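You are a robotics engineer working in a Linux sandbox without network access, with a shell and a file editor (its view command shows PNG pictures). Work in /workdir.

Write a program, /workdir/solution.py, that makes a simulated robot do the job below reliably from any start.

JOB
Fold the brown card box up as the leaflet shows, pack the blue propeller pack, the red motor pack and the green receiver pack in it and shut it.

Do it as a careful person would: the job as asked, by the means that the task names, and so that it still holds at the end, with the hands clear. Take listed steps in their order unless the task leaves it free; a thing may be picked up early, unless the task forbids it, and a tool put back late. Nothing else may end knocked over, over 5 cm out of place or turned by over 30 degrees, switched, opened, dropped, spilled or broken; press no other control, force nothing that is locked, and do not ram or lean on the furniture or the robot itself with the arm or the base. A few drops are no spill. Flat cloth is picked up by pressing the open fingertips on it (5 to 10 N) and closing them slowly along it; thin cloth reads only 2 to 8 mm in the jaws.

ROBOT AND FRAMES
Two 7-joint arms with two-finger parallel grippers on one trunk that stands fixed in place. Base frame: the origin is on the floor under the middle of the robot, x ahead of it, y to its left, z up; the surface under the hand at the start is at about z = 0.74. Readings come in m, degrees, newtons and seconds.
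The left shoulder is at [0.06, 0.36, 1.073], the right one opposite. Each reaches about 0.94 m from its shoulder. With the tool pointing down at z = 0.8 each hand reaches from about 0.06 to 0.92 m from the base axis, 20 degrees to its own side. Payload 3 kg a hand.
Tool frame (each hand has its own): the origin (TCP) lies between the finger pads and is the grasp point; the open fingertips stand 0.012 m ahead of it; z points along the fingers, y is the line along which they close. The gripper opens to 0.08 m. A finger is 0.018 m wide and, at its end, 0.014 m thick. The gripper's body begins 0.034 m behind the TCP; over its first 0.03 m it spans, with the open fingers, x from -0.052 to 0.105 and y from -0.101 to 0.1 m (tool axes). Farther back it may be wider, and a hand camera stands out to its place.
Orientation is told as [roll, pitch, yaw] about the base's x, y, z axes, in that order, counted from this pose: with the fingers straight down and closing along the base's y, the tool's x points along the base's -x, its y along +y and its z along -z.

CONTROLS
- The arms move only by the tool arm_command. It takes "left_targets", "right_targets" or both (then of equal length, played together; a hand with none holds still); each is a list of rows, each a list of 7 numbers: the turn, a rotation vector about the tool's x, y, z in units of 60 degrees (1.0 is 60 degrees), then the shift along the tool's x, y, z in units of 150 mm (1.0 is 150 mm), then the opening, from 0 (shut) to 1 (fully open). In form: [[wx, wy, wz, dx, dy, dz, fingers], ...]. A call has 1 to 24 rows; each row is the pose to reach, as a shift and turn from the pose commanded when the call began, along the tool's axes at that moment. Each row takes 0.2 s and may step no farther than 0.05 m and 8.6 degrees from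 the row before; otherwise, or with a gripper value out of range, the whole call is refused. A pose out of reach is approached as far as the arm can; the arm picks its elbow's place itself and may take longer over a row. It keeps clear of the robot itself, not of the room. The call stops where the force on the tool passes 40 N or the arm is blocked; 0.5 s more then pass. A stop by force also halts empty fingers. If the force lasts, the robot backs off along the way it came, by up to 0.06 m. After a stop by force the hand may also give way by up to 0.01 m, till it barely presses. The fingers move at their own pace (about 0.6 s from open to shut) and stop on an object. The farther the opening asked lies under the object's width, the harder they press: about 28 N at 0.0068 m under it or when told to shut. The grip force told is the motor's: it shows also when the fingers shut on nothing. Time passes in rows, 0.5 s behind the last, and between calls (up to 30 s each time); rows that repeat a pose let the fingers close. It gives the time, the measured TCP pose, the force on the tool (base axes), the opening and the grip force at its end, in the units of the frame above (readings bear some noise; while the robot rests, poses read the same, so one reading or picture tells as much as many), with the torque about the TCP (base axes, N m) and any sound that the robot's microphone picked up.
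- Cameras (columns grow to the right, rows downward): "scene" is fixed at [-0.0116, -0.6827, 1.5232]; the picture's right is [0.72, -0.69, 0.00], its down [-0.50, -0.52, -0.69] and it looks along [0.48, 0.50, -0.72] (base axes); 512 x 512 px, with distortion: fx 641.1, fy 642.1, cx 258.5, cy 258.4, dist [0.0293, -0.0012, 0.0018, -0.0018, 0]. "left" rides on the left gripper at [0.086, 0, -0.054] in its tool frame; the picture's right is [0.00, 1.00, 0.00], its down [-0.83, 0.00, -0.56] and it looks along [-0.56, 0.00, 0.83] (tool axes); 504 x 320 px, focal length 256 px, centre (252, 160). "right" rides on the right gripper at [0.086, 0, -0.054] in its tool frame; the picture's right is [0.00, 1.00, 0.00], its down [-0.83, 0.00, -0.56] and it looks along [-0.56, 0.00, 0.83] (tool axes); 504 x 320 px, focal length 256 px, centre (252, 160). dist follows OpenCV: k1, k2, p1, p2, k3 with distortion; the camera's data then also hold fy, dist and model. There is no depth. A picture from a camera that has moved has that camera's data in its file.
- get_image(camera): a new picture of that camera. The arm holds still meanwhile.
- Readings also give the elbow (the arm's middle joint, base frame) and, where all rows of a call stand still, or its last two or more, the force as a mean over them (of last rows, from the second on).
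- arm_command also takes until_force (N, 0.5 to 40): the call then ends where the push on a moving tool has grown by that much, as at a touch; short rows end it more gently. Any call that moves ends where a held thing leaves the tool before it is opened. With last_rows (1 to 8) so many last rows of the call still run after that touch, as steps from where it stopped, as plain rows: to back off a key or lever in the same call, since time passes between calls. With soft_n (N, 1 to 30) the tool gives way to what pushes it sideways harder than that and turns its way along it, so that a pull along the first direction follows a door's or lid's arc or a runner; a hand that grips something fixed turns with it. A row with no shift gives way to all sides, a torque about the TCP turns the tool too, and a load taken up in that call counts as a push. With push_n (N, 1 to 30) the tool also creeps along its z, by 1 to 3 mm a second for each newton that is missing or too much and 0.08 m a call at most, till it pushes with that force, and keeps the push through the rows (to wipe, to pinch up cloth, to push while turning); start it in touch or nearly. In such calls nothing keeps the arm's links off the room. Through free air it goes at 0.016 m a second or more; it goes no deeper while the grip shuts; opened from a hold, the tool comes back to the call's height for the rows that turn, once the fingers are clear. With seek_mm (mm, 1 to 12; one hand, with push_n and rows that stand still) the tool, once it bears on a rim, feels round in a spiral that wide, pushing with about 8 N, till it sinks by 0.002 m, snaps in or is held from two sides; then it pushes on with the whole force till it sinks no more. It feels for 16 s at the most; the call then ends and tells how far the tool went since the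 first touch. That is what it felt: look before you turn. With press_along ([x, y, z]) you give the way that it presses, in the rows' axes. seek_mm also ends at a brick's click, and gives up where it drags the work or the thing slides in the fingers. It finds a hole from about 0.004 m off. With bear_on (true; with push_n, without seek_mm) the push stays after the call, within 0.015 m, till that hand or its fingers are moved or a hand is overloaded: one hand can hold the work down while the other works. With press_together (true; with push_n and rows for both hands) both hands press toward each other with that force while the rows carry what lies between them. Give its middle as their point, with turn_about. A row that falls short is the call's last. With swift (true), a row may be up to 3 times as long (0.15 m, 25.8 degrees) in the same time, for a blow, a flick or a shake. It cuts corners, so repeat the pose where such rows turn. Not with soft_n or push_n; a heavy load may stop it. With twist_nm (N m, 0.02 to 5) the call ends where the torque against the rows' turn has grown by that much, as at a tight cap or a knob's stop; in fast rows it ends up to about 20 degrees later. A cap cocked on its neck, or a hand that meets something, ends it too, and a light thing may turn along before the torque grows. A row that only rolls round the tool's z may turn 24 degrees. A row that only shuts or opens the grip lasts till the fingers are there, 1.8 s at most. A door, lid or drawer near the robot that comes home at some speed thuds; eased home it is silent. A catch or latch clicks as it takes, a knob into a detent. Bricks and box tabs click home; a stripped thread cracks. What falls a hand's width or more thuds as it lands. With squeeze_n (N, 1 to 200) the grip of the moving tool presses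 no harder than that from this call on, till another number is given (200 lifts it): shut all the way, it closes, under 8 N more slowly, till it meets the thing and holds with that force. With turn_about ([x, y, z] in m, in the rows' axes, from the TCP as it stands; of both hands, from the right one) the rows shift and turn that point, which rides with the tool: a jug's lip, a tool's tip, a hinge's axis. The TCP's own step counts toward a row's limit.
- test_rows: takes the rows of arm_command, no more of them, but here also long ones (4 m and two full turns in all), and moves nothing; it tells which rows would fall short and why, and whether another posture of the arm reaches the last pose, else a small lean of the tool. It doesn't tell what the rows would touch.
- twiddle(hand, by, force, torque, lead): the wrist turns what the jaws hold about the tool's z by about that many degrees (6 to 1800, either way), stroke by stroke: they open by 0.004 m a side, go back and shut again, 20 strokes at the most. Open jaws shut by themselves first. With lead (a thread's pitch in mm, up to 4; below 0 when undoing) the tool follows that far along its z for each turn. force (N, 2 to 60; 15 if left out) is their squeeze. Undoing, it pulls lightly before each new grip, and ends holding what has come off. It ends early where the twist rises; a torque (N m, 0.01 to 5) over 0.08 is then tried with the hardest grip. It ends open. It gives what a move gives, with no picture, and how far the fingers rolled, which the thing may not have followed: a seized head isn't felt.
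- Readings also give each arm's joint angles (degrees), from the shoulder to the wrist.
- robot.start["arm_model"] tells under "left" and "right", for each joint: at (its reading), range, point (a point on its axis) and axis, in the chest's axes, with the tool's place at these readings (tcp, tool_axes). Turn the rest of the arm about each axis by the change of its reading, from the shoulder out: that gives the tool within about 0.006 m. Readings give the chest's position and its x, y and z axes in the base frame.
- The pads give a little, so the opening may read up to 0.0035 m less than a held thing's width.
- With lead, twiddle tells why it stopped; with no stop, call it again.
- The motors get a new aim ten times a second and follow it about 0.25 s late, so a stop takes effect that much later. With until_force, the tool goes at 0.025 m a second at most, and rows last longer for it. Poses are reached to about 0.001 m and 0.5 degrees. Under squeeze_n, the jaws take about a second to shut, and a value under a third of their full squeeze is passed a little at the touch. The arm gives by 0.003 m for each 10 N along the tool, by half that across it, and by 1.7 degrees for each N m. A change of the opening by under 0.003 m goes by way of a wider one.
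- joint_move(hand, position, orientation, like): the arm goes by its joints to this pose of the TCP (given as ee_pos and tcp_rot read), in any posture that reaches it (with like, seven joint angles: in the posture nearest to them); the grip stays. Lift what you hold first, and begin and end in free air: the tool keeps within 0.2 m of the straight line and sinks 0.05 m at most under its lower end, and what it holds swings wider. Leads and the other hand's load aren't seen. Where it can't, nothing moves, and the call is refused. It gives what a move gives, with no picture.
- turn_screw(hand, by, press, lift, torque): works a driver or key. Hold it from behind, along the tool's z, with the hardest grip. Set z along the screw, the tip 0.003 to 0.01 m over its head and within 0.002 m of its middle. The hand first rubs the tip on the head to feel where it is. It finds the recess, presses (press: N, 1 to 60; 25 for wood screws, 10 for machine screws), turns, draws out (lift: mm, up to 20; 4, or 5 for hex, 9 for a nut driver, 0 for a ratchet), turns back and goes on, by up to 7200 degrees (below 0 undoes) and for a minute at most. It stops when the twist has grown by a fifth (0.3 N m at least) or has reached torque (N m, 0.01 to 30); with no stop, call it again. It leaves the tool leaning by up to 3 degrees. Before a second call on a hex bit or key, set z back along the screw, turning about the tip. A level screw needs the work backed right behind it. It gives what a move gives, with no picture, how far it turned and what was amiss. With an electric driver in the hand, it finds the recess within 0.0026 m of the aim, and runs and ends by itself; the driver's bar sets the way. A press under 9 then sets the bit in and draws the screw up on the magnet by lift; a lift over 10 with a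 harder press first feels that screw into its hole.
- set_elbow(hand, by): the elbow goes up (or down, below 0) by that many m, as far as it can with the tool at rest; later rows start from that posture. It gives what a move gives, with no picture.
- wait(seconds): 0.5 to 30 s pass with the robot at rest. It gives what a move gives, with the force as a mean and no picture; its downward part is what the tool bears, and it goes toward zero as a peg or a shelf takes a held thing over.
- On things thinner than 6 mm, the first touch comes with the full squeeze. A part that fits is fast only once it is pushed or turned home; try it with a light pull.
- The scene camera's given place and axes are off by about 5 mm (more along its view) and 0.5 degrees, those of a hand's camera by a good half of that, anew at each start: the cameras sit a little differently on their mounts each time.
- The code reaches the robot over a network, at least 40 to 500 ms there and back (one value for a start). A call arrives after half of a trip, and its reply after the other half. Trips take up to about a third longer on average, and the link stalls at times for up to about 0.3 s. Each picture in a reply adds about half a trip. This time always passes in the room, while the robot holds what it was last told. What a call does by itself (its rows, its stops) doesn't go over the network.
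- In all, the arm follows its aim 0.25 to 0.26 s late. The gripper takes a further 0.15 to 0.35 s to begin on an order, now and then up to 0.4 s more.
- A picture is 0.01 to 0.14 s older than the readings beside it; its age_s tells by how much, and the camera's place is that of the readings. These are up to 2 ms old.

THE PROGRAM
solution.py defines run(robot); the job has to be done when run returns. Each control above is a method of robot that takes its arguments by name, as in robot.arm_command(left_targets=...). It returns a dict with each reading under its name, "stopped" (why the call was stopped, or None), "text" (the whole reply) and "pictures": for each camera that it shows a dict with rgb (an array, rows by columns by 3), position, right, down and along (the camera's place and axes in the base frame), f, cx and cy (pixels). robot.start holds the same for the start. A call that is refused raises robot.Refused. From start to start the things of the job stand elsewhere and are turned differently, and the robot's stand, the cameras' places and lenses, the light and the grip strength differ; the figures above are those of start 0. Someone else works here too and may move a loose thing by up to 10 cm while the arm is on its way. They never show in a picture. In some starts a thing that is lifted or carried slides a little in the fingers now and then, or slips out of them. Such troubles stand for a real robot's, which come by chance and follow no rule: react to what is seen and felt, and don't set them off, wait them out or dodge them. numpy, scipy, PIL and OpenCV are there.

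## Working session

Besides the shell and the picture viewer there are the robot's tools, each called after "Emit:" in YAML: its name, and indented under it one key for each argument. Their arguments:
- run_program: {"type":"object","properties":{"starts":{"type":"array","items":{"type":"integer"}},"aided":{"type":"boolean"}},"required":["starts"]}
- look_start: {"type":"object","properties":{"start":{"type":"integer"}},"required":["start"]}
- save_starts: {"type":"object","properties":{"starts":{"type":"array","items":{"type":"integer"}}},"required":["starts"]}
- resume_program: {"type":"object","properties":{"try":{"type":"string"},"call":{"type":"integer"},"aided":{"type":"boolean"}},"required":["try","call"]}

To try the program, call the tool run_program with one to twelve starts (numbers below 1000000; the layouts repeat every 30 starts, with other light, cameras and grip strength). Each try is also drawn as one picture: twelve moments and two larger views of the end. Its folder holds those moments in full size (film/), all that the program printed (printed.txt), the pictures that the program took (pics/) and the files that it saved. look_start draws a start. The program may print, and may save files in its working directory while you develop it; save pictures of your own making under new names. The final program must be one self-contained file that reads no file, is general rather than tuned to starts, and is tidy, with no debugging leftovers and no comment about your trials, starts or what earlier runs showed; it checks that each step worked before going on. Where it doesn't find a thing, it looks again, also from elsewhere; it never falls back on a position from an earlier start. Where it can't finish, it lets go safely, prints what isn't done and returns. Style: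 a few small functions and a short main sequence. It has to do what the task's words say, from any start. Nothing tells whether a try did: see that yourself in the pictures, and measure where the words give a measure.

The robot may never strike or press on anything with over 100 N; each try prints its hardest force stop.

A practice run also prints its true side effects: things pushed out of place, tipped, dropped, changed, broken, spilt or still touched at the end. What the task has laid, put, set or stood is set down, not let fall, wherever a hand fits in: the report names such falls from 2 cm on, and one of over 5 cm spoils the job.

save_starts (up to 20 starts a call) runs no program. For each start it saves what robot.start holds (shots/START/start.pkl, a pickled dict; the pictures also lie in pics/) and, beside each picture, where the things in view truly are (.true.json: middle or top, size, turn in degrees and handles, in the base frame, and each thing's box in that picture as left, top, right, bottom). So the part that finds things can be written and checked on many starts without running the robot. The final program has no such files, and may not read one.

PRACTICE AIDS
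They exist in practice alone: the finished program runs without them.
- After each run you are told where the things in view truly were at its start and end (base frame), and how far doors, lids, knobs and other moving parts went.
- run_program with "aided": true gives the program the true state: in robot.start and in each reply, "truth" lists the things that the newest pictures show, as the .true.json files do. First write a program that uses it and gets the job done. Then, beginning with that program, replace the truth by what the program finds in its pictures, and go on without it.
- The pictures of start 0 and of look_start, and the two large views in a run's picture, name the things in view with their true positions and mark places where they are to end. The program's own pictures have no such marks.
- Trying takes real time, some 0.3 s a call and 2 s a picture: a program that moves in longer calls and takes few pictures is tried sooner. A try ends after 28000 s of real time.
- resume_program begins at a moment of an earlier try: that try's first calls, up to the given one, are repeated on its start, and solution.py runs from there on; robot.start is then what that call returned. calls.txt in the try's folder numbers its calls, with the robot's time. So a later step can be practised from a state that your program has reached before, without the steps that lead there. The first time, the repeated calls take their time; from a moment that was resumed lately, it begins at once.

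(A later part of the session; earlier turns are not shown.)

Emit:
run_program:
  starts: [312,313,314,315,316,317,318,319,320,321,322,323]

```text
start 312: the program ran to its end; ended at 1026 s after 413 calls; force stops 0; side effects: none; picture: runs/143_start312/film.png
truly, at the start (base frame, m): brown card box middle [0.363, -0.152, 0.741], turned -167.0 degrees; blue propeller pack middle [0.595, 0.116, 0.749], turned -24.0 degrees; brown card box inside top [0.364, -0.153, 0.743], turned -167.0 degrees; red motor pack middle [0.38, 0.115, 0.75], turned 64.0 degrees; green receiver pack middle [0.476, 0.095, 0.748], turned -102.0 degrees; box leaflet middle [0.649, -0.22, 0.873], turned -90.0 degrees; brown card box left back ear middle [0.483, -0.239, 0.741], turned to 0.0 degrees (shut 90.0, open 0.0); brown card box left lid wing middle [0.498, -0.349, 0.741], turned to 0.0 degrees (shut 90.0, open 0.0); brown card box back wall middle [0.389, -0.261, 0.741], turned to -0.0 degrees (shut 90.0, open 0.0); brown card box lid middle [0.413, -0.365, 0.741], turned to 0.0 degrees (shut 90.0, open 0.0); brown card box left side middle [0.458, -0.13, 0.741], turned to -0.0 degrees (shut 90.0, open 0.0); brown card box lid flap middle [0.436, -0.465, 0.741], turned to 0.0 degrees (shut 90.0, open 0.0); brown card box right lid wing middle [0.329, -0.388, 0.741], turned to 0.0 degrees (shut 90.0, open 0.0); brown card box right back ear middle [0.294, -0.282, 0.741], turned to 0.0 degrees (shut 90.0, open 0.0); brown card box left front ear middle [0.433, -0.02, 0.741], turned to -0.0 degrees (shut 90.0, open 0.0); brown card box right side middle [0.269, -0.174, 0.741], turned to -0.0 degrees (shut 90.0, open 0.0)
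truly, at the end (base frame, m): brown card box middle [0.369, 0.045, 0.741], turned 179.0 degrees; brown card box wall top middle [0.371, 0.129, 0.792], turned to 92.9 degrees (shut 90.0, open 0.0); brown card box lid flap middle [0.371, 0.12, 0.773], turned to 87.5 degrees (shut 90.0, open 0.0); brown card box front wall middle [0.371, 0.132, 0.767], turned to 89.4 degrees (shut 90.0, open 0.0); brown card box inner wall middle [0.371, 0.125, 0.767], turned to 86.3 degrees (shut 90.0, open 0.0); brown card box lid middle [0.369, 0.038, 0.793], turned to 92.1 degrees (shut 90.0, open 0.0); brown card box left lid wing middle [0.437, 0.04, 0.773], turned to 88.8 degrees (shut 90.0, open 0.0); brown card box left side middle [0.441, 0.044, 0.767], turned to 89.5 degrees (shut 90.0, open 0.0); brown card box back wall middle [0.367, -0.042, 0.767], turned to 87.5 degrees (shut 90.0, open 0.0); brown card box right lid wing middle [0.302, 0.043, 0.773], turned to 90.1 degrees (shut 90.0, open 0.0); brown card box right side middle [0.298, 0.047, 0.767], turned to 89.5 degrees (shut 90.0, open 0.0); box leaflet middle [0.649, -0.22, 0.873], turned -90.0 degrees
truly, parts that move: brown card box left back ear turns from 90 (shut) to 0 (open) degrees: 0 at the start, 0 to 166 on the way, 89.4 at the end; brown card box left lid wing turns from 90 (shut) to 0 (open) degrees: 0 at the start, 0 to 170.6 on the way, 88.8 at the end; brown card box back wall turns from 90 (shut) to 0 (open) degrees: -0 at the start, -0.9 to 90.5 on the way, 87.5 at the end; brown card box lid turns from 90 (shut) to 0 (open) degrees: 0 at the start, -2.9 to 92.1 on the way, 92.1 at the end; brown card box left side turns from 90 (shut) to 0 (open) degrees: -0 at the start, -0 to 126.4 on the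 way, 89.5 at the end; brown card box lid flap turns from 90 (shut) to 0 (open) degrees: 0 at the start, -4.7 to 115.3 on the way, 87.5 at the end; brown card box right lid wing turns from 90 (shut) to 0 (open) degrees: 0 at the start, 0 to 172 on the way, 90.1 at the end; brown card box right back ear turns from 90 (shut) to 0 (open) degrees: 0 at the start, 0 to 166.5 on the way, 89.4 at the end
The box is folded, packed and shut.

start 313: the program ran to its end; ended at 999 s after 402 calls; force stops 0; side effects: none; picture: runs/143_start313/film.png
truly, at the start (base frame, m): brown card box middle [0.396, -0.158, 0.741], turned 173.0 degrees; blue propeller pack middle [0.332, 0.1, 0.749], turned -175.0 degrees; brown card box inside top [0.396, -0.16, 0.743], turned 173.0 degrees; red motor pack middle [0.425, 0.094, 0.75], turned 38.0 degrees; green receiver pack middle [0.537, 0.042, 0.748], turned 158.0 degrees; box leaflet middle [0.649, -0.22, 0.873], turned -90.0 degrees; brown card box left back ear middle [0.478, -0.281, 0.741], turned to 0.0 degrees (shut 90.0, open 0.0); brown card box left lid wing middle [0.453, -0.39, 0.741], turned to 0.0 degrees (shut 90.0, open 0.0); brown card box inner wall middle [0.418, 0.01, 0.741], turned to 0.0 degrees (shut 90.0, open 0.0); brown card box lid middle [0.368, -0.375, 0.741], turned to 0.0 degrees (shut 90.0, open 0.0); brown card box back wall middle [0.381, -0.269, 0.741], turned to -0.0 degrees (shut 90.0, open 0.0); brown card box left side middle [0.492, -0.171, 0.741], turned to -0.0 degrees (shut 90.0, open 0.0); brown card box left front ear middle [0.507, -0.059, 0.741], turned to -0.0 degrees (shut 90.0, open 0.0); brown card box wall top middle [0.414, -0.018, 0.741], turned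 to -0.0 degrees (shut 90.0, open 0.0); brown card box front wall middle [0.411, -0.047, 0.741], turned to -0.0 degrees (shut 90.0, open 0.0); brown card box lid flap middle [0.354, -0.477, 0.741], turned to 0.0 degrees (shut 90.0, open 0.0)
truly, at the end (base frame, m): brown card box middle [0.368, 0.242, 0.741], turned -180.0 degrees; blue propeller pack middle [0.534, 0.124, 0.749], turned 90.0 degrees; brown card box inside top [0.368, 0.24, 0.743], turned -180.0 degrees; red motor pack middle [0.604, 0.073, 0.75], turned -90.0 degrees; green receiver pack middle [0.537, 0.042, 0.748], turned 158.0 degrees; brown card box left lid wing middle [0.436, 0.034, 0.807], turned to 90.4 degrees (shut 90.0, open 0.0); brown card box lid flap middle [0.369, -0.064, 0.825], turned to 14.8 degrees (shut 90.0, open 0.0); brown card box right lid wing middle [0.302, 0.034, 0.807], turned to 90.3 degrees (shut 90.0, open 0.0); brown card box wall top middle [0.367, 0.325, 0.793], turned to 90.3 degrees (shut 90.0, open 0.0); brown card box lid middle [0.369, 0.031, 0.787], turned to -2.3 degrees (shut 90.0, open 0.0); brown card box front wall middle [0.367, 0.329, 0.767], turned to 89.4 degrees (shut 90.0, open 0.0); brown card box inner wall middle [0.367, 0.322, 0.767], turned to 88.9 degrees (shut 90.0, open 0.0); brown card box right front ear middle [0.325, 0.325, 0.767], turned to 89.6 degrees (shut 90.0, open 0.0); brown card box left back ear middle [0.411, 0.159, 0.767], turned to 89.4 degrees (shut 90.0, open 0.0); brown card box left side middle [0.44, 0.242, 0.767], turned to 89.4 degrees (shut 90.0, open 0.0); brown card box right back ear middle [0.325, 0.158, 0.767], turned to 89.2 degrees (shut 90.0, open 0.0)
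truly, parts that move: brown card box left back ear turns from 90 (shut) to 0 (open) degrees: 0 at the start, 0 to 167.9 on the way, 89.4 at the end; brown card box left lid wing turns from 90 (shut) to 0 (open) degrees: 0 at the start, 0 to 172 on the way, 90.4 at the end; brown card box inner wall turns from 90 (shut) to 0 (open) degrees: 0 at the start, 0 to 108.6 on the way, 88.9 at the end; brown card box lid turns from 90 (shut) to 0 (open) degrees: 0 at the start, -3.3 to 13.4 on the way, -2.3 at the end; brown card box back wall turns from 90 (shut) to 0 (open) degrees: -0 at the start, -0.3 to 59.7 on the way, 20.6 at the end; brown card box left side turns from 90 (shut) to 0 (open) degrees: -0 at the start, -0 to 122.6 on the way, 89.4 at the end; brown card box left front ear turns from 90 (shut) to 0 (open) degrees: -0 at the start, -0 to 164.9 on the way, 89.6 at the end; brown card box wall top turns from 90 (shut) to 0 (open) degrees: -0 at the start, -0.2 to 97.2 on the way, 90.3 at the end
Stopped: the box was not found. Not done: crease the lid, pack the packs, shut the box.

start 314: the program ran to its end; ended at 573 s after 271 calls; force stops 1, the hardest at 40 N; side effects: none; picture: runs/143_start314/film.png
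truly, at the start (base frame, m): brown card box middle [0.474, -0.212, 0.741], turned 176.0 degrees; blue propeller pack middle [0.404, 0.101, 0.749], turned -74.0 degrees; brown card box inside top [0.474, -0.214, 0.743], turned 176.0 degrees; red motor pack middle [0.505, 0.095, 0.75], turned 60.0 degrees; green receiver pack middle [0.622, 0.109, 0.748], turned -169.0 degrees; brown card box left back ear middle [0.563, -0.33, 0.741], turned to 0.0 degrees (shut 90.0, open 0.0); box leaflet middle [0.749, -0.22, 0.873], turned -90.0 degrees; brown card box left side middle [0.571, -0.219, 0.741], turned to -0.0 degrees (shut 90.0, open 0.0); brown card box back wall middle [0.466, -0.324, 0.741], turned to -0.0 degrees (shut 90.0, open 0.0); brown card box left lid wing middle [0.545, -0.44, 0.741], turned to 0.0 degrees (shut 90.0, open 0.0); brown card box lid middle [0.458, -0.431, 0.741], turned to 0.0 degrees (shut 90.0, open 0.0); brown card box left front ear middle [0.579, -0.107, 0.741], turned to -0.0 degrees (shut 90.0, open 0.0); brown card box right back ear middle [0.369, -0.316, 0.741], turned to 0.0 degrees (shut 90.0, open 0.0); brown card box right side middle [0.377, -0.205, 0.741], turned to -0.0 degrees (shut 90.0, open 0.0); brown card box front wall middle [0.483, -0.1, 0.741], turned to -0.0 degrees (shut 90.0, open 0.0); brown card box wall top middle [0.485, -0.071, 0.741], turned to -0.0 degrees (shut 90.0, open 0.0)
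truly, at the end (base frame, m): brown card box middle [0.465, -0.182, 0.742], turned 178.0 degrees; blue propeller pack middle [0.533, 0.111, 0.749], turned -90.0 degrees; brown card box inside top [0.465, -0.183, 0.743], turned 178.0 degrees; red motor pack middle [0.703, 0.06, 0.75], turned -90.0 degrees; green receiver pack middle [0.622, 0.109, 0.748], turned -169.0 degrees; brown card box wall top middle [0.467, -0.098, 0.793], turned to 80.8 degrees (shut 90.0, open 0.0); brown card box inner wall middle [0.467, -0.102, 0.768], turned to 98.3 degrees (shut 90.0, open 0.0); brown card box front wall middle [0.467, -0.095, 0.767], turned to 89.5 degrees (shut 90.0, open 0.0); brown card box lid middle [0.458, -0.401, 0.741], turned to 0.1 degrees (shut 90.0, open 0.0); brown card box left back ear middle [0.506, -0.268, 0.768], turned to 85.7 degrees (shut 90.0, open 0.0); brown card box left lid wing middle [0.545, -0.406, 0.742], turned to 0.3 degrees (shut 90.0, open 0.0); brown card box left side middle [0.537, -0.184, 0.767], turned to 88.7 degrees (shut 90.0, open 0.0); brown card box back wall middle [0.461, -0.294, 0.742], turned to -0.1 degrees (shut 90.0, open 0.0); brown card box right back ear middle [0.419, -0.263, 0.768], turned to 91.2 degrees (shut 90.0, open 0.0); brown card box right side middle [0.393, -0.179, 0.767], turned to 88.7 degrees (shut 90.0, open 0.0); brown card box right lid wing middle [0.372, -0.402, 0.742], turned to 0.3 degrees (shut 90.0, open 0.0)
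truly, parts that move: brown card box left back ear turns from 90 (shut) to 0 (open) degrees: 0 at the start, 0 to 162.9 on the way, 85.7 at the end; brown card box left side turns from 90 (shut) to 0 (open) degrees: -0 at the start, -0 to 127.7 on the way, 88.7 at the end; brown card box back wall turns from 90 (shut) to 0 (open) degrees: -0 at the start, -0.5 to 1.7 on the way, -0.1 at the end; brown card box left lid wing turns from 90 (shut) to 0 (open) degrees: 0 at the start, 0 to 0.3 on the way, 0.3 at the end; brown card box lid turns from 90 (shut) to 0 (open) degrees: 0 at the start, -0.3 to 0.5 on the way, 0.1 at the end; brown card box left front ear turns from 90 (shut) to 0 (open) degrees: -0 at the start, -0 to 166 on the way, 89.7 at the end; brown card box right back ear turns from 90 (shut) to 0 (open) degrees: 0 at the start, 0 to 168.4 on the way, 91.2 at the end; brown card box right side turns from 90 (shut) to 0 (open) degrees: -0 at the start, -0 to 128.2 on the way, 88.7 at the end
Stopped: could not draw the tray along. Not done: crease the lid, pack the packs, shut the box.

start 315: the program ran to its end; ended at 1118 s after 511 calls; force stops 3, the hardest at 46 N; side effects: none; picture: runs/143_start315/film.png
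truly, at the start (base frame, m): brown card box middle [0.385, -0.247, 0.741], turned 173.0 degrees; blue propeller pack middle [0.318, 0.078, 0.749], turned 40.0 degrees; brown card box inside top [0.385, -0.249, 0.743], turned 173.0 degrees; red motor pack middle [0.305, -0.019, 0.75], turned 68.0 degrees; green receiver pack middle [0.414, 0.064, 0.748], turned -136.0 degrees; brown card box inner wall middle [0.404, -0.079, 0.741], turned to 0.0 degrees (shut 90.0, open 0.0); brown card box wall top middle [0.401, -0.107, 0.741], turned to -0.0 degrees (shut 90.0, open 0.0); brown card box left front ear middle [0.494, -0.146, 0.741], turned to -0.0 degrees (shut 90.0, open 0.0); brown card box front wall middle [0.398, -0.136, 0.741], turned to -0.0 degrees (shut 90.0, open 0.0); box leaflet middle [0.649, -0.27, 0.873], turned -90.0 degrees; brown card box left side middle [0.482, -0.258, 0.741], turned to -0.0 degrees (shut 90.0, open 0.0); brown card box left back ear middle [0.469, -0.369, 0.741], turned to 0.0 degrees (shut 90.0, open 0.0); brown card box back wall middle [0.372, -0.359, 0.741], turned to -0.0 degrees (shut 90.0, open 0.0); brown card box right front ear middle [0.301, -0.124, 0.741], turned to -0.0 degrees (shut 90.0, open 0.0); brown card box right side middle [0.288, -0.236, 0.741], turned to -0.0 degrees (shut 90.0, open 0.0); brown card box right back ear middle [0.276, -0.347, 0.741], turned to 0.0 degrees (shut 90.0, open 0.0)
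truly, at the end (base frame, m): brown card box middle [0.358, 0.067, 0.741], turned -169.0 degrees; blue propeller pack middle [0.369, 0.032, 0.752], turned 12.0 degrees; brown card box inside top [0.359, 0.066, 0.743], turned -169.0 degrees; red motor pack middle [0.386, 0.103, 0.753], turned -168.0 degrees; green receiver pack middle [0.328, 0.091, 0.751], turned -169.0 degrees; brown card box lid flap middle [0.396, -0.123, 0.931], turned to 53.6 degrees (shut 90.0, open 0.0); brown card box lid middle [0.391, -0.097, 0.839], turned to 35.0 degrees (shut 90.0, open 0.0); brown card box right lid wing middle [0.321, -0.094, 0.851], turned to 88.7 degrees (shut 90.0, open 0.0); brown card box left lid wing middle [0.454, -0.068, 0.851], turned to 89.0 degrees (shut 90.0, open 0.0); brown card box wall top middle [0.342, 0.149, 0.792], turned to 90.9 degrees (shut 90.0, open 0.0); brown card box front wall middle [0.341, 0.153, 0.767], turned to 89.4 degrees (shut 90.0, open 0.0); brown card box inner wall middle [0.343, 0.146, 0.767], turned to 88.3 degrees (shut 90.0, open 0.0); brown card box left side middle [0.428, 0.081, 0.767], turned to 90.3 degrees (shut 90.0, open 0.0); brown card box right front ear middle [0.301, 0.141, 0.767], turned to 89.6 degrees (shut 90.0, open 0.0); brown card box back wall middle [0.379, -0.04, 0.754], turned to 28.6 degrees (shut 90.0, open 0.0); brown card box right back ear middle [0.332, -0.023, 0.767], turned to 88.3 degrees (shut 90.0, open 0.0)
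truly, parts that move: brown card box inner wall turns from 90 (shut) to 0 (open) degrees: 0 at the start, 0 to 108.4 on the way, 88.3 at the end; brown card box wall top turns from 90 (shut) to 0 (open) degrees: -0 at the start, -0.1 to 97.5 on the way, 90.9 at the end; brown card box left front ear turns from 90 (shut) to 0 (open) degrees: -0 at the start, -0 to 166.2 on the way, 89.6 at the end; brown card box front wall turns from 90 (shut) to 0 (open) degrees: -0 at the start, -0.6 to 90.6 on the way, 89.4 at the end; brown card box left side turns from 90 (shut) to 0 (open) degrees: -0 at the start, -0 to 125.7 on the way, 90.3 at the end; brown card box left back ear turns from 90 (shut) to 0 (open) degrees: 0 at the start, 0 to 166.7 on the way, 90.4 at the end; brown card box back wall turns from 90 (shut) to 0 (open) degrees: -0 at the start, -0.6 to 90.5 on the way, 28.6 at the end; brown card box right front ear turns from 90 (shut) to 0 (open) degrees: -0 at the start, -0 to 167.1 on the way, 89.6 at the end
While trying to turn up the flap's edge: a move was stopped: stopped in row 3 (left hand): the arm was blocked (hand on something outside); the commanded pose is now the measured one
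While trying to shut the lid: the box was not seen with its lid ajar
While trying to shut the lid: the box was not seen with its lid ajar
While trying to shut the lid: the box was not seen with its lid ajar
While trying to shut the lid: the box was not seen with its lid ajar
While standing back: a move was stopped: out of reach
Stopped: could not shut the lid. Not done: shut the box.

start 316: the program ran to its end; ended at 1001 s after 425 calls; force stops 1, the hardest at 40 N; side effects: none; picture: runs/143_start316/film.png
truly, at the start (base frame, m): brown card box middle [0.412, -0.127, 0.741], turned -180.0 degrees; blue propeller pack middle [0.366, 0.161, 0.749], turned -96.0 degrees; brown card box inside top [0.412, -0.128, 0.743], turned -180.0 degrees; red motor pack middle [0.59, 0.17, 0.75], turned 139.0 degrees; green receiver pack middle [0.495, 0.113, 0.748], turned -55.0 degrees; label carton middle [0.683, -0.175, 1.249], turned -94.0 degrees; box leaflet middle [0.65, -0.098, 0.873], turned -90.0 degrees; lamp strip carton middle [0.683, -0.267, 1.262], turned -87.0 degrees; connector carton middle [0.683, -0.357, 1.24], turned -92.0 degrees; brown card box inner wall middle [0.411, 0.043, 0.741], turned to 0.0 degrees (shut 90.0, open 0.0); brown card box left side middle [0.509, -0.126, 0.741], turned to -0.0 degrees (shut 90.0, open 0.0); brown card box left back ear middle [0.51, -0.238, 0.741], turned to 0.0 degrees (shut 90.0, open 0.0); brown card box wall top middle [0.411, 0.015, 0.741], turned to -0.0 degrees (shut 90.0, open 0.0); brown card box left front ear middle [0.508, -0.013, 0.741], turned to -0.0 degrees (shut 90.0, open 0.0); brown card box front wall middle [0.411, -0.014, 0.741], turned to -0.0 degrees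 (shut 90.0, open 0.0); brown card box back wall middle [0.413, -0.239, 0.741], turned to -0.0 degrees (shut 90.0, open 0.0)
truly, at the end (base frame, m): brown card box middle [0.365, 0.067, 0.741], turned -180.0 degrees; brown card box wall top middle [0.365, 0.151, 0.792], turned to 90.8 degrees (shut 90.0, open 0.0); brown card box lid flap middle [0.365, 0.143, 0.773], turned to 87.5 degrees (shut 90.0, open 0.0); brown card box front wall middle [0.365, 0.154, 0.767], turned to 89.4 degrees (shut 90.0, open 0.0); brown card box inner wall middle [0.365, 0.147, 0.767], turned to 88.4 degrees (shut 90.0, open 0.0); brown card box lid middle [0.365, 0.06, 0.793], turned to 92.1 degrees (shut 90.0, open 0.0); brown card box left lid wing middle [0.433, 0.064, 0.773], turned to 88.4 degrees (shut 90.0, open 0.0); brown card box left side middle [0.437, 0.068, 0.767], turned to 89.2 degrees (shut 90.0, open 0.0); brown card box back wall middle [0.366, -0.02, 0.767], turned to 87.5 degrees (shut 90.0, open 0.0); brown card box right lid wing middle [0.298, 0.063, 0.773], turned to 88.8 degrees (shut 90.0, open 0.0); brown card box right side middle [0.293, 0.067, 0.767], turned to 89.2 degrees (shut 90.0, open 0.0); box leaflet middle [0.65, -0.098, 0.873], turned -90.0 degrees; label carton middle [0.683, -0.175, 1.249], turned -94.0 degrees; lamp strip carton middle [0.683, -0.267, 1.262], turned -87.0 degrees
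truly, parts that move: brown card box inner wall turns from 90 (shut) to 0 (open) degrees: 0 at the start, 0 to 110.7 on the way, 88.4 at the end; brown card box left side turns from 90 (shut) to 0 (open) degrees: -0 at the start, -0 to 128.3 on the way, 89.2 at the end; brown card box left back ear turns from 90 (shut) to 0 (open) degrees: 0 at the start, 0 to 166 on the way, 89.4 at the end; brown card box wall top turns from 90 (shut) to 0 (open) degrees: -0 at the start, -0.2 to 91.3 on the way, 90.8 at the end; brown card box left front ear turns from 90 (shut) to 0 (open) degrees: -0 at the start, -0 to 166.3 on the way, 89.6 at the end; brown card box front wall turns from 90 (shut) to 0 (open) degrees: -0 at the start, -0.6 to 90.5 on the way, 89.4 at the end; brown card box back wall turns from 90 (shut) to 0 (open) degrees: -0 at the start, -0.5 to 90.5 on the way, 87.5 at the end; brown card box lid turns from 90 (shut) to 0 (open) degrees: 0 at the start, -2.4 to 92.1 on the way, 92.1 at the end
While trying to pack the blue propeller pack: the blue propeller pack slipped out of the fingers
The box is folded, packed and shut.

start 317: the program ran to its end; ended at 900 s after 409 calls; force stops 2, the hardest at 40 N; side effects: none; picture: runs/143_start317/film.png
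truly, at the start (base frame, m): brown card box middle [0.516, -0.152, 0.741], turned -176.0 degrees; blue propeller pack middle [0.43, 0.125, 0.749], turned -120.0 degrees; brown card box inside top [0.516, -0.154, 0.743], turned -176.0 degrees; red motor pack middle [0.622, 0.129, 0.75], turned 34.0 degrees; green receiver pack middle [0.541, 0.142, 0.748], turned -22.0 degrees; box leaflet middle [0.749, -0.17, 0.873], turned -90.0 degrees; lens carton middle [0.783, -0.141, 1.247], turned -89.0 degrees; label carton middle [0.783, -0.225, 1.249], turned -94.0 degrees; lamp strip carton middle [0.783, -0.317, 1.262], turned -87.0 degrees; brown card box left side middle [0.613, -0.145, 0.741], turned to -0.0 degrees (shut 90.0, open 0.0); brown card box left back ear middle [0.621, -0.257, 0.741], turned to 0.0 degrees (shut 90.0, open 0.0); brown card box back wall middle [0.524, -0.264, 0.741], turned to -0.0 degrees (shut 90.0, open 0.0); brown card box left front ear middle [0.605, -0.033, 0.741], turned to -0.0 degrees (shut 90.0, open 0.0); brown card box front wall middle [0.508, -0.04, 0.741], turned to -0.0 degrees (shut 90.0, open 0.0); brown card box left lid wing middle [0.618, -0.368, 0.741], turned to 0.0 degrees (shut 90.0, open 0.0); brown card box right side middle [0.419, -0.159, 0.741], turned to -0.0 degrees (shut 90.0, open 0.0)
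truly, at the end (base frame, m): brown card box middle [0.468, 0.005, 0.741], turned 179.0 degrees; brown card box wall top middle [0.469, 0.088, 0.792], turned to 92.2 degrees (shut 90.0, open 0.0); brown card box lid flap middle [0.469, 0.08, 0.773], turned to 87.5 degrees (shut 90.0, open 0.0); brown card box front wall middle [0.469, 0.092, 0.767], turned to 89.4 degrees (shut 90.0, open 0.0); brown card box inner wall middle [0.469, 0.084, 0.767], turned to 87.0 degrees (shut 90.0, open 0.0); brown card box lid middle [0.468, -0.003, 0.793], turned to 92.1 degrees (shut 90.0, open 0.0); brown card box left side middle [0.54, 0.004, 0.767], turned to 89.4 degrees (shut 90.0, open 0.0); brown card box back wall middle [0.467, -0.083, 0.767], turned to 87.5 degrees (shut 90.0, open 0.0); brown card box right lid wing middle [0.4, 0.002, 0.773], turned to 87.9 degrees (shut 90.0, open 0.0); brown card box right side middle [0.396, 0.006, 0.767], turned to 89.4 degrees (shut 90.0, open 0.0); box leaflet middle [0.749, -0.17, 0.873], turned -90.0 degrees; lens carton middle [0.783, -0.141, 1.247], turned -89.0 degrees; label carton middle [0.783, -0.225, 1.249], turned -94.0 degrees; lamp strip carton middle [0.783, -0.317, 1.262], turned -87.0 degrees
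truly, parts that move: brown card box left side turns from 90 (shut) to 0 (open) degrees: -0 at the start, -0 to 125.5 on the way, 89.4 at the end; brown card box left back ear turns from 90 (shut) to 0 (open) degrees: 0 at the start, 0 to 165.1 on the way, 89.4 at the end; brown card box back wall turns from 90 (shut) to 0 (open) degrees: -0 at the start, -0.7 to 90.5 on the way, 87.5 at the end; brown card box left front ear turns from 90 (shut) to 0 (open) degrees: -0 at the start, -0 to 168 on the way, 89.6 at the end; brown card box front wall turns from 90 (shut) to 0 (open) degrees: -0 at the start, -0.4 to 90.5 on the way, 89.4 at the end; brown card box left lid wing turns from 90 (shut) to 0 (open) degrees: 0 at the start, 0 to 169.2 on the way, 87.9 at the end; brown card box right side turns from 90 (shut) to 0 (open) degrees: -0 at the start, -0 to 128.7 on the way, 89.4 at the end; brown card box right back ear turns from 90 (shut) to 0 (open) degrees: 0 at the start, 0 to 167 on the way, 89.4 at the end
While trying to fold the far wing to 19 degrees: the card's edge was not felt
The box is folded, packed and shut.

start 318: the program ran to its end; ended at 966 s after 428 calls; force stops 2, the hardest at 40 N; side effects: none; picture: runs/143_start318/film.png
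truly, at the start (base frame, m): brown card box middle [0.354, -0.115, 0.741], turned -173.0 degrees; blue propeller pack middle [0.585, 0.131, 0.749], turned -56.0 degrees; brown card box inside top [0.354, -0.117, 0.743], turned -173.0 degrees; red motor pack middle [0.324, 0.141, 0.75], turned -162.0 degrees; green receiver pack middle [0.423, 0.177, 0.748], turned 54.0 degrees; box leaflet middle [0.649, -0.17, 0.873], turned -90.0 degrees; brown card box left side middle [0.45, -0.103, 0.741], turned to -0.0 degrees (shut 90.0, open 0.0); brown card box left back ear middle [0.464, -0.214, 0.741], turned to 0.0 degrees (shut 90.0, open 0.0); brown card box back wall middle [0.368, -0.227, 0.741], turned to -0.0 degrees (shut 90.0, open 0.0); brown card box left front ear middle [0.436, 0.008, 0.741], turned to -0.0 degrees (shut 90.0, open 0.0); brown card box front wall middle [0.34, -0.004, 0.741], turned to -0.0 degrees (shut 90.0, open 0.0); label carton middle [0.683, -0.225, 1.249], turned -94.0 degrees; brown card box left lid wing middle [0.468, -0.325, 0.741], turned to 0.0 degrees (shut 90.0, open 0.0); brown card box wall top middle [0.336, 0.025, 0.741], turned to -0.0 degrees (shut 90.0, open 0.0); brown card box right side middle [0.258, -0.128, 0.741], turned to -0.0 degrees (shut 90.0, open 0.0); brown card box lid middle [0.382, -0.333, 0.741], turned to 0.0 degrees (shut 90.0, open 0.0)
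truly, at the end (base frame, m): brown card box middle [0.368, 0.043, 0.741], turned 179.0 degrees; brown card box wall top middle [0.37, 0.126, 0.792], turned to 90.8 degrees (shut 90.0, open 0.0); brown card box lid flap middle [0.37, 0.118, 0.773], turned to 87.5 degrees (shut 90.0, open 0.0); brown card box front wall middle [0.37, 0.129, 0.767], turned to 89.4 degrees (shut 90.0, open 0.0); brown card box inner wall middle [0.37, 0.122, 0.767], turned to 88.4 degrees (shut 90.0, open 0.0); brown card box lid middle [0.368, 0.035, 0.793], turned to 92.1 degrees (shut 90.0, open 0.0); brown card box left lid wing middle [0.436, 0.038, 0.773], turned to 88.9 degrees (shut 90.0, open 0.0); brown card box back wall middle [0.367, -0.045, 0.767], turned to 87.5 degrees (shut 90.0, open 0.0); brown card box left side middle [0.44, 0.041, 0.767], turned to 89.2 degrees (shut 90.0, open 0.0); brown card box right lid wing middle [0.301, 0.04, 0.773], turned to 88.9 degrees (shut 90.0, open 0.0); brown card box right side middle [0.296, 0.044, 0.767], turned to 89.2 degrees (shut 90.0, open 0.0); box leaflet middle [0.649, -0.17, 0.873], turned -90.0 degrees; label carton middle [0.683, -0.225, 1.249], turned -94.0 degrees
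truly, parts that move: brown card box left side turns from 90 (shut) to 0 (open) degrees: -0 at the start, -0 to 122.4 on the way, 89.2 at the end; brown card box left back ear turns from 90 (shut) to 0 (open) degrees: 0 at the start, 0 to 167 on the way, 89.4 at the end; brown card box back wall turns from 90 (shut) to 0 (open) degrees: -0 at the start, -0.7 to 90.5 on the way, 87.5 at the end; brown card box left front ear turns from 90 (shut) to 0 (open) degrees: -0 at the start, -0 to 166.6 on the way, 89.6 at the end; brown card box front wall turns from 90 (shut) to 0 (open) degrees: -0 at the start, -0.5 to 90.5 on the way, 89.4 at the end; brown card box left lid wing turns from 90 (shut) to 0 (open) degrees: 0 at the start, 0 to 172 on the way, 88.9 at the end; brown card box wall top turns from 90 (shut) to 0 (open) degrees: -0 at the start, -0.1 to 97.5 on the way, 90.8 at the end; brown card box right side turns from 90 (shut) to 0 (open) degrees: -0 at the start, -0 to 127 on the way, 89.2 at the end
The box is folded, packed and shut.

start 319: the program ran to its end; ended at 1082 s after 404 calls; force stops 0; side effects: none; picture: runs/143_start319/film.png
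truly, at the start (base frame, m): brown card box middle [0.511, -0.103, 0.741], turned -166.0 degrees; blue propeller pack middle [0.508, 0.198, 0.749], turned -68.0 degrees; brown card box inside top [0.511, -0.104, 0.743], turned -166.0 degrees; red motor pack middle [0.62, 0.12, 0.75], turned 47.0 degrees; green receiver pack middle [0.65, 0.224, 0.748], turned 140.0 degrees; label carton middle [0.833, -0.175, 1.249], turned -94.0 degrees; box leaflet middle [0.799, -0.12, 0.873], turned -90.0 degrees; brown card box inner wall middle [0.47, 0.062, 0.741], turned to 0.0 degrees (shut 90.0, open 0.0); brown card box left back ear middle [0.632, -0.188, 0.741], turned to 0.0 degrees (shut 90.0, open 0.0); brown card box left lid wing middle [0.649, -0.298, 0.741], turned to 0.0 degrees (shut 90.0, open 0.0); brown card box back wall middle [0.538, -0.212, 0.741], turned to -0.0 degrees (shut 90.0, open 0.0); brown card box left front ear middle [0.578, 0.03, 0.741], turned to -0.0 degrees (shut 90.0, open 0.0); brown card box lid middle [0.564, -0.315, 0.741], turned to 0.0 degrees (shut 90.0, open 0.0); brown card box wall top middle [0.477, 0.034, 0.741], turned to -0.0 degrees (shut 90.0, open 0.0); brown card box front wall middle [0.484, 0.006, 0.741], turned to -0.0 degrees (shut 90.0, open 0.0); brown card box left side middle [0.605, -0.079, 0.741], turned to -0.0 degrees (shut 90.0, open 0.0)
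truly, at the end (base frame, m): brown card box middle [0.517, 0.035, 0.741], turned 178.0 degrees; brown card box wall top middle [0.52, 0.118, 0.793], turned to 85.7 degrees (shut 90.0, open 0.0); brown card box lid flap middle [0.52, 0.11, 0.773], turned to 87.6 degrees (shut 90.0, open 0.0); brown card box inner wall middle [0.52, 0.115, 0.768], turned to 93.5 degrees (shut 90.0, open 0.0); brown card box front wall middle [0.52, 0.122, 0.767], turned to 89.5 degrees (shut 90.0, open 0.0); brown card box lid middle [0.517, 0.028, 0.793], turned to 92.0 degrees (shut 90.0, open 0.0); brown card box left lid wing middle [0.584, 0.029, 0.773], turned to 90.7 degrees (shut 90.0, open 0.0); brown card box back wall middle [0.514, -0.053, 0.767], turned to 87.5 degrees (shut 90.0, open 0.0); brown card box left side middle [0.589, 0.032, 0.767], turned to 89.2 degrees (shut 90.0, open 0.0); brown card box right lid wing middle [0.45, 0.034, 0.773], turned to 89.8 degrees (shut 90.0, open 0.0); brown card box right side middle [0.445, 0.037, 0.767], turned to 89.2 degrees (shut 90.0, open 0.0); box leaflet middle [0.799, -0.12, 0.873], turned -90.0 degrees; label carton middle [0.833, -0.175, 1.249], turned -94.0 degrees; light switch middle [0.886, 0.26, 1.15], turned to 9.0 degrees (shut -9.0, open 9.0)
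truly, parts that move: brown card box inner wall turns from 90 (shut) to 0 (open) degrees: 0 at the start, 0 to 103.6 on the way, 93.5 at the end; brown card box left back ear turns from 90 (shut) to 0 (open) degrees: 0 at the start, 0 to 167.4 on the way, 89.6 at the end; brown card box left lid wing turns from 90 (shut) to 0 (open) degrees: 0 at the start, 0 to 172 on the way, 90.7 at the end; brown card box back wall turns from 90 (shut) to 0 (open) degrees: -0 at the start, -0.7 to 90.5 on the way, 87.5 at the end; brown card box left front ear turns from 90 (shut) to 0 (open) degrees: -0 at the start, -0 to 167 on the way, 89.6 at the end; brown card box lid turns from 90 (shut) to 0 (open) degrees: 0 at the start, -1.6 to 92 on the way, 92 at the end; brown card box wall top turns from 90 (shut) to 0 (open) degrees: -0 at the start, -0.2 to 94.2 on the way, 85.7 at the end; brown card box front wall turns from 90 (shut) to 0 (open) degrees: -0 at the start, -0.5 to 90.4 on the way, 89.5 at the end
While trying to pack the green receiver pack: the green receiver pack is not in the fingers
The box is folded, packed and shut.

start 320: the program ran to its end; ended at 921 s after 398 calls; force stops 2, the hardest at 40 N; side effects: none; picture: runs/143_start320/film.png
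truly, at the start (base frame, m): brown card box middle [0.521, -0.066, 0.741], turned 177.0 degrees; blue propeller pack middle [0.441, 0.222, 0.749], turned -28.0 degrees; brown card box inside top [0.521, -0.067, 0.743], turned 177.0 degrees; red motor pack middle [0.543, 0.202, 0.75], turned 21.0 degrees; green receiver pack middle [0.697, 0.177, 0.748], turned 95.0 degrees; label carton middle [0.783, -0.175, 1.249], turned -94.0 degrees; box leaflet middle [0.749, -0.12, 0.873], turned -90.0 degrees; lamp strip carton middle [0.783, -0.267, 1.262], turned -87.0 degrees; connector carton middle [0.783, -0.357, 1.24], turned -92.0 degrees; brown card box left back ear middle [0.613, -0.181, 0.741], turned to 0.0 degrees (shut 90.0, open 0.0); brown card box left side middle [0.618, -0.07, 0.741], turned to -0.0 degrees (shut 90.0, open 0.0); brown card box left lid wing middle [0.598, -0.292, 0.741], turned to 0.0 degrees (shut 90.0, open 0.0); brown card box back wall middle [0.516, -0.178, 0.741], turned to -0.0 degrees (shut 90.0, open 0.0); brown card box lid middle [0.512, -0.285, 0.741], turned to 0.0 degrees (shut 90.0, open 0.0); brown card box left front ear middle [0.623, 0.043, 0.741], turned to -0.0 degrees (shut 90.0, open 0.0); brown card box right back ear middle [0.419, -0.173, 0.741], turned to 0.0 degrees (shut 90.0, open 0.0)
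truly, at the end (base frame, m): brown card box wall top middle [0.461, 0.139, 0.793], turned to 90.1 degrees (shut 90.0, open 0.0); brown card box lid flap middle [0.461, 0.13, 0.774], turned to 88.0 degrees (shut 90.0, open 0.0); brown card box front wall middle [0.461, 0.142, 0.767], turned to 89.4 degrees (shut 90.0, open 0.0); brown card box inner wall middle [0.461, 0.135, 0.767], turned to 89.1 degrees (shut 90.0, open 0.0); brown card box lid middle [0.463, 0.048, 0.794], turned to 91.6 degrees (shut 90.0, open 0.0); brown card box left lid wing middle [0.531, 0.053, 0.774], turned to 88.0 degrees (shut 90.0, open 0.0); brown card box left side middle [0.535, 0.057, 0.767], turned to 89.2 degrees (shut 90.0, open 0.0); brown card box back wall middle [0.465, -0.033, 0.767], turned to 87.6 degrees (shut 90.0, open 0.0); brown card box right lid wing middle [0.396, 0.05, 0.774], turned to 88.3 degrees (shut 90.0, open 0.0); brown card box right side middle [0.391, 0.053, 0.767], turned to 89.2 degrees (shut 90.0, open 0.0); box leaflet middle [0.749, -0.12, 0.873], turned -90.0 degrees; lens carton middle [0.783, -0.091, 1.247], turned -89.0 degrees; label carton middle [0.783, -0.175, 1.249], turned -94.0 degrees; lamp strip carton middle [0.783, -0.267, 1.262], turned -87.0 degrees
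truly, parts that move: brown card box left back ear turns from 90 (shut) to 0 (open) degrees: 0 at the start, 0 to 167.7 on the way, 89.9 at the end; brown card box left side turns from 90 (shut) to 0 (open) degrees: -0 at the start, -0 to 125.7 on the way, 89.2 at the end; brown card box left lid wing turns from 90 (shut) to 0 (open) degrees: 0 at the start, 0 to 170.2 on the way, 88 at the end; brown card box back wall turns from 90 (shut) to 0 (open) degrees: -0 at the start, -0.6 to 90.5 on the way, 87.6 at the end; brown card box lid turns from 90 (shut) to 0 (open) degrees: 0 at the start, -2.2 to 91.6 on the way, 91.6 at the end; brown card box left front ear turns from 90 (shut) to 0 (open) degrees: -0 at the start, -0 to 165.8 on the way, 89.6 at the end; brown card box right back ear turns from 90 (shut) to 0 (open) degrees: 0 at the start, 0 to 168.1 on the way, 90.8 at the end; brown card box right front ear turns from 90 (shut) to 0 (open) degrees: -0 at the start, -0 to 165.9 on the way, 89.6 at the end
The box is folded, packed and shut.

start 321: the program ran to its end; ended at 1089 s after 459 calls; force stops 1, the hardest at 40 N; side effects: none; picture: runs/143_start321/film.png
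truly, at the start (base frame, m): brown card box middle [0.545, -0.087, 0.741], turned -173.0 degrees; blue propeller pack middle [0.489, 0.166, 0.749], turned 72.0 degrees; brown card box inside top [0.545, -0.089, 0.743], turned -173.0 degrees; red motor pack middle [0.595, 0.175, 0.75], turned -23.0 degrees; green receiver pack middle [0.718, 0.114, 0.748], turned -127.0 degrees; brown card box back wall middle [0.558, -0.199, 0.741], turned to -0.0 degrees (shut 90.0, open 0.0); brown card box right back ear middle [0.461, -0.21, 0.741], turned to 0.0 degrees (shut 90.0, open 0.0); brown card box right side middle [0.448, -0.099, 0.741], turned to -0.0 degrees (shut 90.0, open 0.0); brown card box left back ear middle [0.654, -0.187, 0.741], turned to 0.0 degrees (shut 90.0, open 0.0); brown card box left side middle [0.641, -0.076, 0.741], turned to -0.0 degrees (shut 90.0, open 0.0); brown card box lid middle [0.57, -0.305, 0.741], turned to 0.0 degrees (shut 90.0, open 0.0); brown card box right lid wing middle [0.484, -0.319, 0.741], turned to 0.0 degrees (shut 90.0, open 0.0); box leaflet middle [0.799, -0.17, 0.873], turned -90.0 degrees; brown card box front wall middle [0.531, 0.024, 0.741], turned to -0.0 degrees (shut 90.0, open 0.0); brown card box left lid wing middle [0.657, -0.298, 0.741], turned to 0.0 degrees (shut 90.0, open 0.0); brown card box right front ear middle [0.435, 0.013, 0.741], turned to -0.0 degrees (shut 90.0, open 0.0)
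truly, at the end (base frame, m): brown card box middle [0.522, 0.092, 0.741], turned 179.0 degrees; brown card box wall top middle [0.524, 0.175, 0.792], turned to 94.1 degrees (shut 90.0, open 0.0); brown card box lid flap middle [0.524, 0.167, 0.773], turned to 87.5 degrees (shut 90.0, open 0.0); brown card box front wall middle [0.524, 0.178, 0.767], turned to 89.5 degrees (shut 90.0, open 0.0); brown card box inner wall middle [0.524, 0.171, 0.767], turned to 85.0 degrees (shut 90.0, open 0.0); brown card box lid middle [0.522, 0.084, 0.793], turned to 92.1 degrees (shut 90.0, open 0.0); brown card box left lid wing middle [0.59, 0.086, 0.773], turned to 88.6 degrees (shut 90.0, open 0.0); brown card box left side middle [0.594, 0.09, 0.767], turned to 89.7 degrees (shut 90.0, open 0.0); brown card box back wall middle [0.521, 0.004, 0.767], turned to 87.5 degrees (shut 90.0, open 0.0); brown card box right lid wing middle [0.455, 0.089, 0.773], turned to 87.9 degrees (shut 90.0, open 0.0); brown card box right side middle [0.451, 0.093, 0.767], turned to 89.7 degrees (shut 90.0, open 0.0); box leaflet middle [0.799, -0.17, 0.873], turned -90.0 degrees
truly, parts that move: brown card box back wall turns from 90 (shut) to 0 (open) degrees: -0 at the start, -0.5 to 90.5 on the way, 87.5 at the end; brown card box right back ear turns from 90 (shut) to 0 (open) degrees: 0 at the start, 0 to 167.6 on the way, 89.4 at the end; brown card box right side turns from 90 (shut) to 0 (open) degrees: -0 at the start, -0 to 128.3 on the way, 89.7 at the end; brown card box left back ear turns from 90 (shut) to 0 (open) degrees: 0 at the start, 0 to 166.4 on the way, 89.4 at the end; brown card box left side turns from 90 (shut) to 0 (open) degrees: -0 at the start, -0 to 126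 on the way, 89.7 at the end; brown card box lid turns from 90 (shut) to 0 (open) degrees: 0 at the start, -2.7 to 92.1 on the way, 92.1 at the end; brown card box right lid wing turns from 90 (shut) to 0 (open) degrees: 0 at the start, 0 to 170 on the way, 87.9 at the end; brown card box front wall turns from 90 (shut) to 0 (open) degrees: -0 at the start, -0.5 to 90.5 on the way, 89.5 at the end
The box is folded, packed and shut.

start 322: the program ran to its end; ended at 944 s after 381 calls; force stops 2, the hardest at 40 N; side effects: none; picture: runs/143_start322/film.png
truly, at the start (base frame, m): brown card box middle [0.466, -0.149, 0.741], turned -166.0 degrees; blue propeller pack middle [0.423, 0.122, 0.749], turned 79.0 degrees; brown card box inside top [0.466, -0.151, 0.743], turned -166.0 degrees; red motor pack middle [0.538, 0.129, 0.75], turned 14.0 degrees; green receiver pack middle [0.645, 0.027, 0.748], turned 81.0 degrees; light switch middle [0.836, 0.16, 1.15], turned to 9.0 degrees (shut -9.0, open 9.0); brown card box back wall middle [0.494, -0.258, 0.741], turned to -0.0 degrees (shut 90.0, open 0.0); brown card box left back ear middle [0.587, -0.233, 0.741], turned to 0.0 degrees (shut 90.0, open 0.0); brown card box left side middle [0.56, -0.125, 0.741], turned to -0.0 degrees (shut 90.0, open 0.0); brown card box right back ear middle [0.4, -0.281, 0.741], turned to 0.0 degrees (shut 90.0, open 0.0); box leaflet middle [0.75, -0.248, 0.873], turned -90.0 degrees; brown card box right side middle [0.372, -0.173, 0.741], turned to -0.0 degrees (shut 90.0, open 0.0); brown card box lid middle [0.52, -0.361, 0.741], turned to 0.0 degrees (shut 90.0, open 0.0); brown card box left lid wing middle [0.605, -0.343, 0.741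], turned to 0.0 degrees (shut 90.0, open 0.0); bearing carton middle [0.783, -0.012, 1.243], turned -87.0 degrees; brown card box front wall middle [0.438, -0.04, 0.741], turned to -0.0 degrees (shut 90.0, open 0.0)
truly, at the end (base frame, m): brown card box middle [0.474, -0.005, 0.741], turned 178.0 degrees; brown card box wall top middle [0.476, 0.078, 0.792], turned to 93.1 degrees (shut 90.0, open 0.0); brown card box lid flap middle [0.476, 0.07, 0.773], turned to 87.5 degrees (shut 90.0, open 0.0); brown card box front wall middle [0.477, 0.082, 0.767], turned to 89.5 degrees (shut 90.0, open 0.0); brown card box inner wall middle [0.476, 0.074, 0.767], turned to 86.0 degrees (shut 90.0, open 0.0); brown card box lid middle [0.474, -0.012, 0.793], turned to 92.1 degrees (shut 90.0, open 0.0); brown card box left lid wing middle [0.542, -0.011, 0.773], turned to 87.9 degrees (shut 90.0, open 0.0); brown card box back wall middle [0.472, -0.093, 0.767], turned to 87.5 degrees (shut 90.0, open 0.0); brown card box left side middle [0.546, -0.007, 0.767], turned to 89.5 degrees (shut 90.0, open 0.0); brown card box right lid wing middle [0.407, -0.007, 0.773], turned to 88.5 degrees (shut 90.0, open 0.0); brown card box right side middle [0.402, -0.003, 0.767], turned to 89.5 degrees (shut 90.0, open 0.0); box leaflet middle [0.75, -0.248, 0.873], turned -90.0 degrees; light switch middle [0.836, 0.16, 1.15], turned to 9.0 degrees (shut -9.0, open 9.0); lens carton middle [0.783, -0.191, 1.247], turned -89.0 degrees; label carton middle [0.783, -0.275, 1.249], turned -94.0 degrees; bearing carton middle [0.783, -0.012, 1.243], turned -87.0 degrees
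truly, parts that move: light switch turns from -9 (shut) to 9 (open) degrees: 9 at the start, 9 to 9 on the way, 9 at the end; brown card box back wall turns from 90 (shut) to 0 (open) degrees: -0 at the start, -0.5 to 90.5 on the way, 87.5 at the end; brown card box left back ear turns from 90 (shut) to 0 (open) degrees: 0 at the start, 0 to 165.9 on the way, 89.4 at the end; brown card box left side turns from 90 (shut) to 0 (open) degrees: -0 at the start, -0 to 125.9 on the way, 89.5 at the end; brown card box right back ear turns from 90 (shut) to 0 (open) degrees: 0 at the start, 0 to 168 on the way, 89.4 at the end; brown card box right side turns from 90 (shut) to 0 (open) degrees: -0 at the start, -0 to 128 on the way, 89.5 at the end; brown card box lid turns from 90 (shut) to 0 (open) degrees: 0 at the start, -0.3 to 92.1 on the way, 92.1 at the end; brown card box left lid wing turns from 90 (shut) to 0 (open) degrees: 0 at the start, 0 to 168.7 on the way, 87.9 at the end
The box is folded, packed and shut.

start 323: the program ran to its end; ended at 865 s after 371 calls; force stops 1, the hardest at 40 N; side effects: none; picture: runs/143_start323/film.png
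truly, at the start (base frame, m): brown card box middle [0.401, -0.066, 0.741], turned -174.0 degrees; blue propeller pack middle [0.322, 0.223, 0.749], turned -163.0 degrees; brown card box inside top [0.402, -0.068, 0.743], turned -174.0 degrees; red motor pack middle [0.407, 0.179, 0.75], turned -102.0 degrees; green receiver pack middle [0.475, 0.204, 0.748], turned 76.0 degrees; box leaflet middle [0.649, -0.12, 0.873], turned -90.0 degrees; brown card box left back ear middle [0.51, -0.167, 0.741], turned to 0.0 degrees (shut 90.0, open 0.0); brown card box left side middle [0.498, -0.055, 0.741], turned to -0.0 degrees (shut 90.0, open 0.0); brown card box back wall middle [0.414, -0.178, 0.741], turned to -0.0 degrees (shut 90.0, open 0.0); brown card box left lid wing middle [0.513, -0.278, 0.741], turned to 0.0 degrees (shut 90.0, open 0.0); brown card box right back ear middle [0.317, -0.188, 0.741], turned to 0.0 degrees (shut 90.0, open 0.0); brown card box lid middle [0.426, -0.284, 0.741], turned to 0.0 degrees (shut 90.0, open 0.0); brown card box left front ear middle [0.485, 0.056, 0.741], turned to -0.0 degrees (shut 90.0, open 0.0); brown card box front wall middle [0.389, 0.045, 0.741], turned to -0.0 degrees (shut 90.0, open 0.0); brown card box wall top middle [0.386, 0.074, 0.741], turned to -0.0 degrees (shut 90.0, open 0.0); brown card box right lid wing middle [0.34, -0.297, 0.741], turned to 0.0 degrees (shut 90.0, open 0.0)
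truly, at the end (base frame, m): brown card box middle [0.37, 0.05, 0.741], turned 178.0 degrees; brown card box wall top middle [0.372, 0.134, 0.793], turned to 87.1 degrees (shut 90.0, open 0.0); brown card box lid flap middle [0.372, 0.126, 0.772], turned to 87.3 degrees (shut 90.0, open 0.0); brown card box front wall middle [0.372, 0.137, 0.767], turned to 89.4 degrees (shut 90.0, open 0.0); brown card box inner wall middle [0.372, 0.13, 0.768], turned to 92.1 degrees (shut 90.0, open 0.0); brown card box lid middle [0.369, 0.043, 0.793], turned to 92.3 degrees (shut 90.0, open 0.0); brown card box left lid wing middle [0.437, 0.045, 0.773], turned to 88.5 degrees (shut 90.0, open 0.0); brown card box left side middle [0.441, 0.048, 0.767], turned to 89.2 degrees (shut 90.0, open 0.0); brown card box back wall middle [0.367, -0.037, 0.767], turned to 87.5 degrees (shut 90.0, open 0.0); brown card box right lid wing middle [0.302, 0.048, 0.773], turned to 88.2 degrees (shut 90.0, open 0.0); brown card box right side middle [0.298, 0.052, 0.767], turned to 89.2 degrees (shut 90.0, open 0.0); box leaflet middle [0.649, -0.12, 0.873], turned -90.0 degrees
truly, parts that move: brown card box left back ear turns from 90 (shut) to 0 (open) degrees: 0 at the start, 0 to 166.1 on the way, 89.6 at the end; brown card box left side turns from 90 (shut) to 0 (open) degrees: -0 at the start, -0 to 127.4 on the way, 89.2 at the end; brown card box back wall turns from 90 (shut) to 0 (open) degrees: -0 at the start, -0.3 to 90.5 on the way, 87.5 at the end; brown card box left lid wing turns from 90 (shut) to 0 (open) degrees: 0 at the start, 0 to 171.4 on the way, 88.5 at the end; brown card box right back ear turns from 90 (shut) to 0 (open) degrees: 0 at the start, 0 to 166.8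 on the way, 89.6 at the end; brown card box lid turns from 90 (shut) to 0 (open) degrees: 0 at the start, -2.9 to 92.3 on the way, 92.3 at the end; brown card box left front ear turns from 90 (shut) to 0 (open) degrees: -0 at the start, -0 to 168.3 on the way, 89.6 at the end; brown card box front wall turns from 90 (shut) to 0 (open) degrees: -0 at the start, -0.4 to 90.5 on the way, 89.4 at the end
The box is folded, packed and shut.
```

```bash
cd /workdir; for d in runs/143_*; do echo "== $d"; cut -c1-170 $d/printed.txt; done
```

```text
== runs/143_start312
The box is folded, packed and shut.
== runs/143_start313
Stopped: the box was not found. Not done: crease the lid, pack the packs, shut the box.
== runs/143_start314
Stopped: could not draw the tray along. Not done: crease the lid, pack the packs, shut the box.
== runs/143_start315
While trying to turn up the flap's edge: a move was stopped: stopped in row 3 (left hand): the arm was blocked (hand on something outside); the commanded pose is now the 
While trying to shut the lid: the box was not seen with its lid ajar
While trying to shut the lid: the box was not seen with its lid ajar
While trying to shut the lid: the box was not seen with its lid ajar
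While trying to shut the lid: the box was not seen with its lid ajar
While standing back: a move was stopped: out of reach
Stopped: could not shut the lid. Not done: shut the box.
== runs/143_start316
While trying to pack the blue propeller pack: the blue propeller pack slipped out of the fingers
The box is folded, packed and shut.
== runs/143_start317
While trying to fold the far wing to 19 degrees: the card's edge was not felt
The box is folded, packed and shut.
== runs/143_start318
The box is folded, packed and shut.
== runs/143_start319
While trying to pack the green receiver pack: the green receiver pack is not in the fingers
The box is folded, packed and shut.
== runs/143_start320
The box is folded, packed and shut.
== runs/143_start321
The box is folded, packed and shut.
== runs/143_start322
The box is folded, packed and shut.
== runs/143_start323
The box is folded, packed and shut.
```

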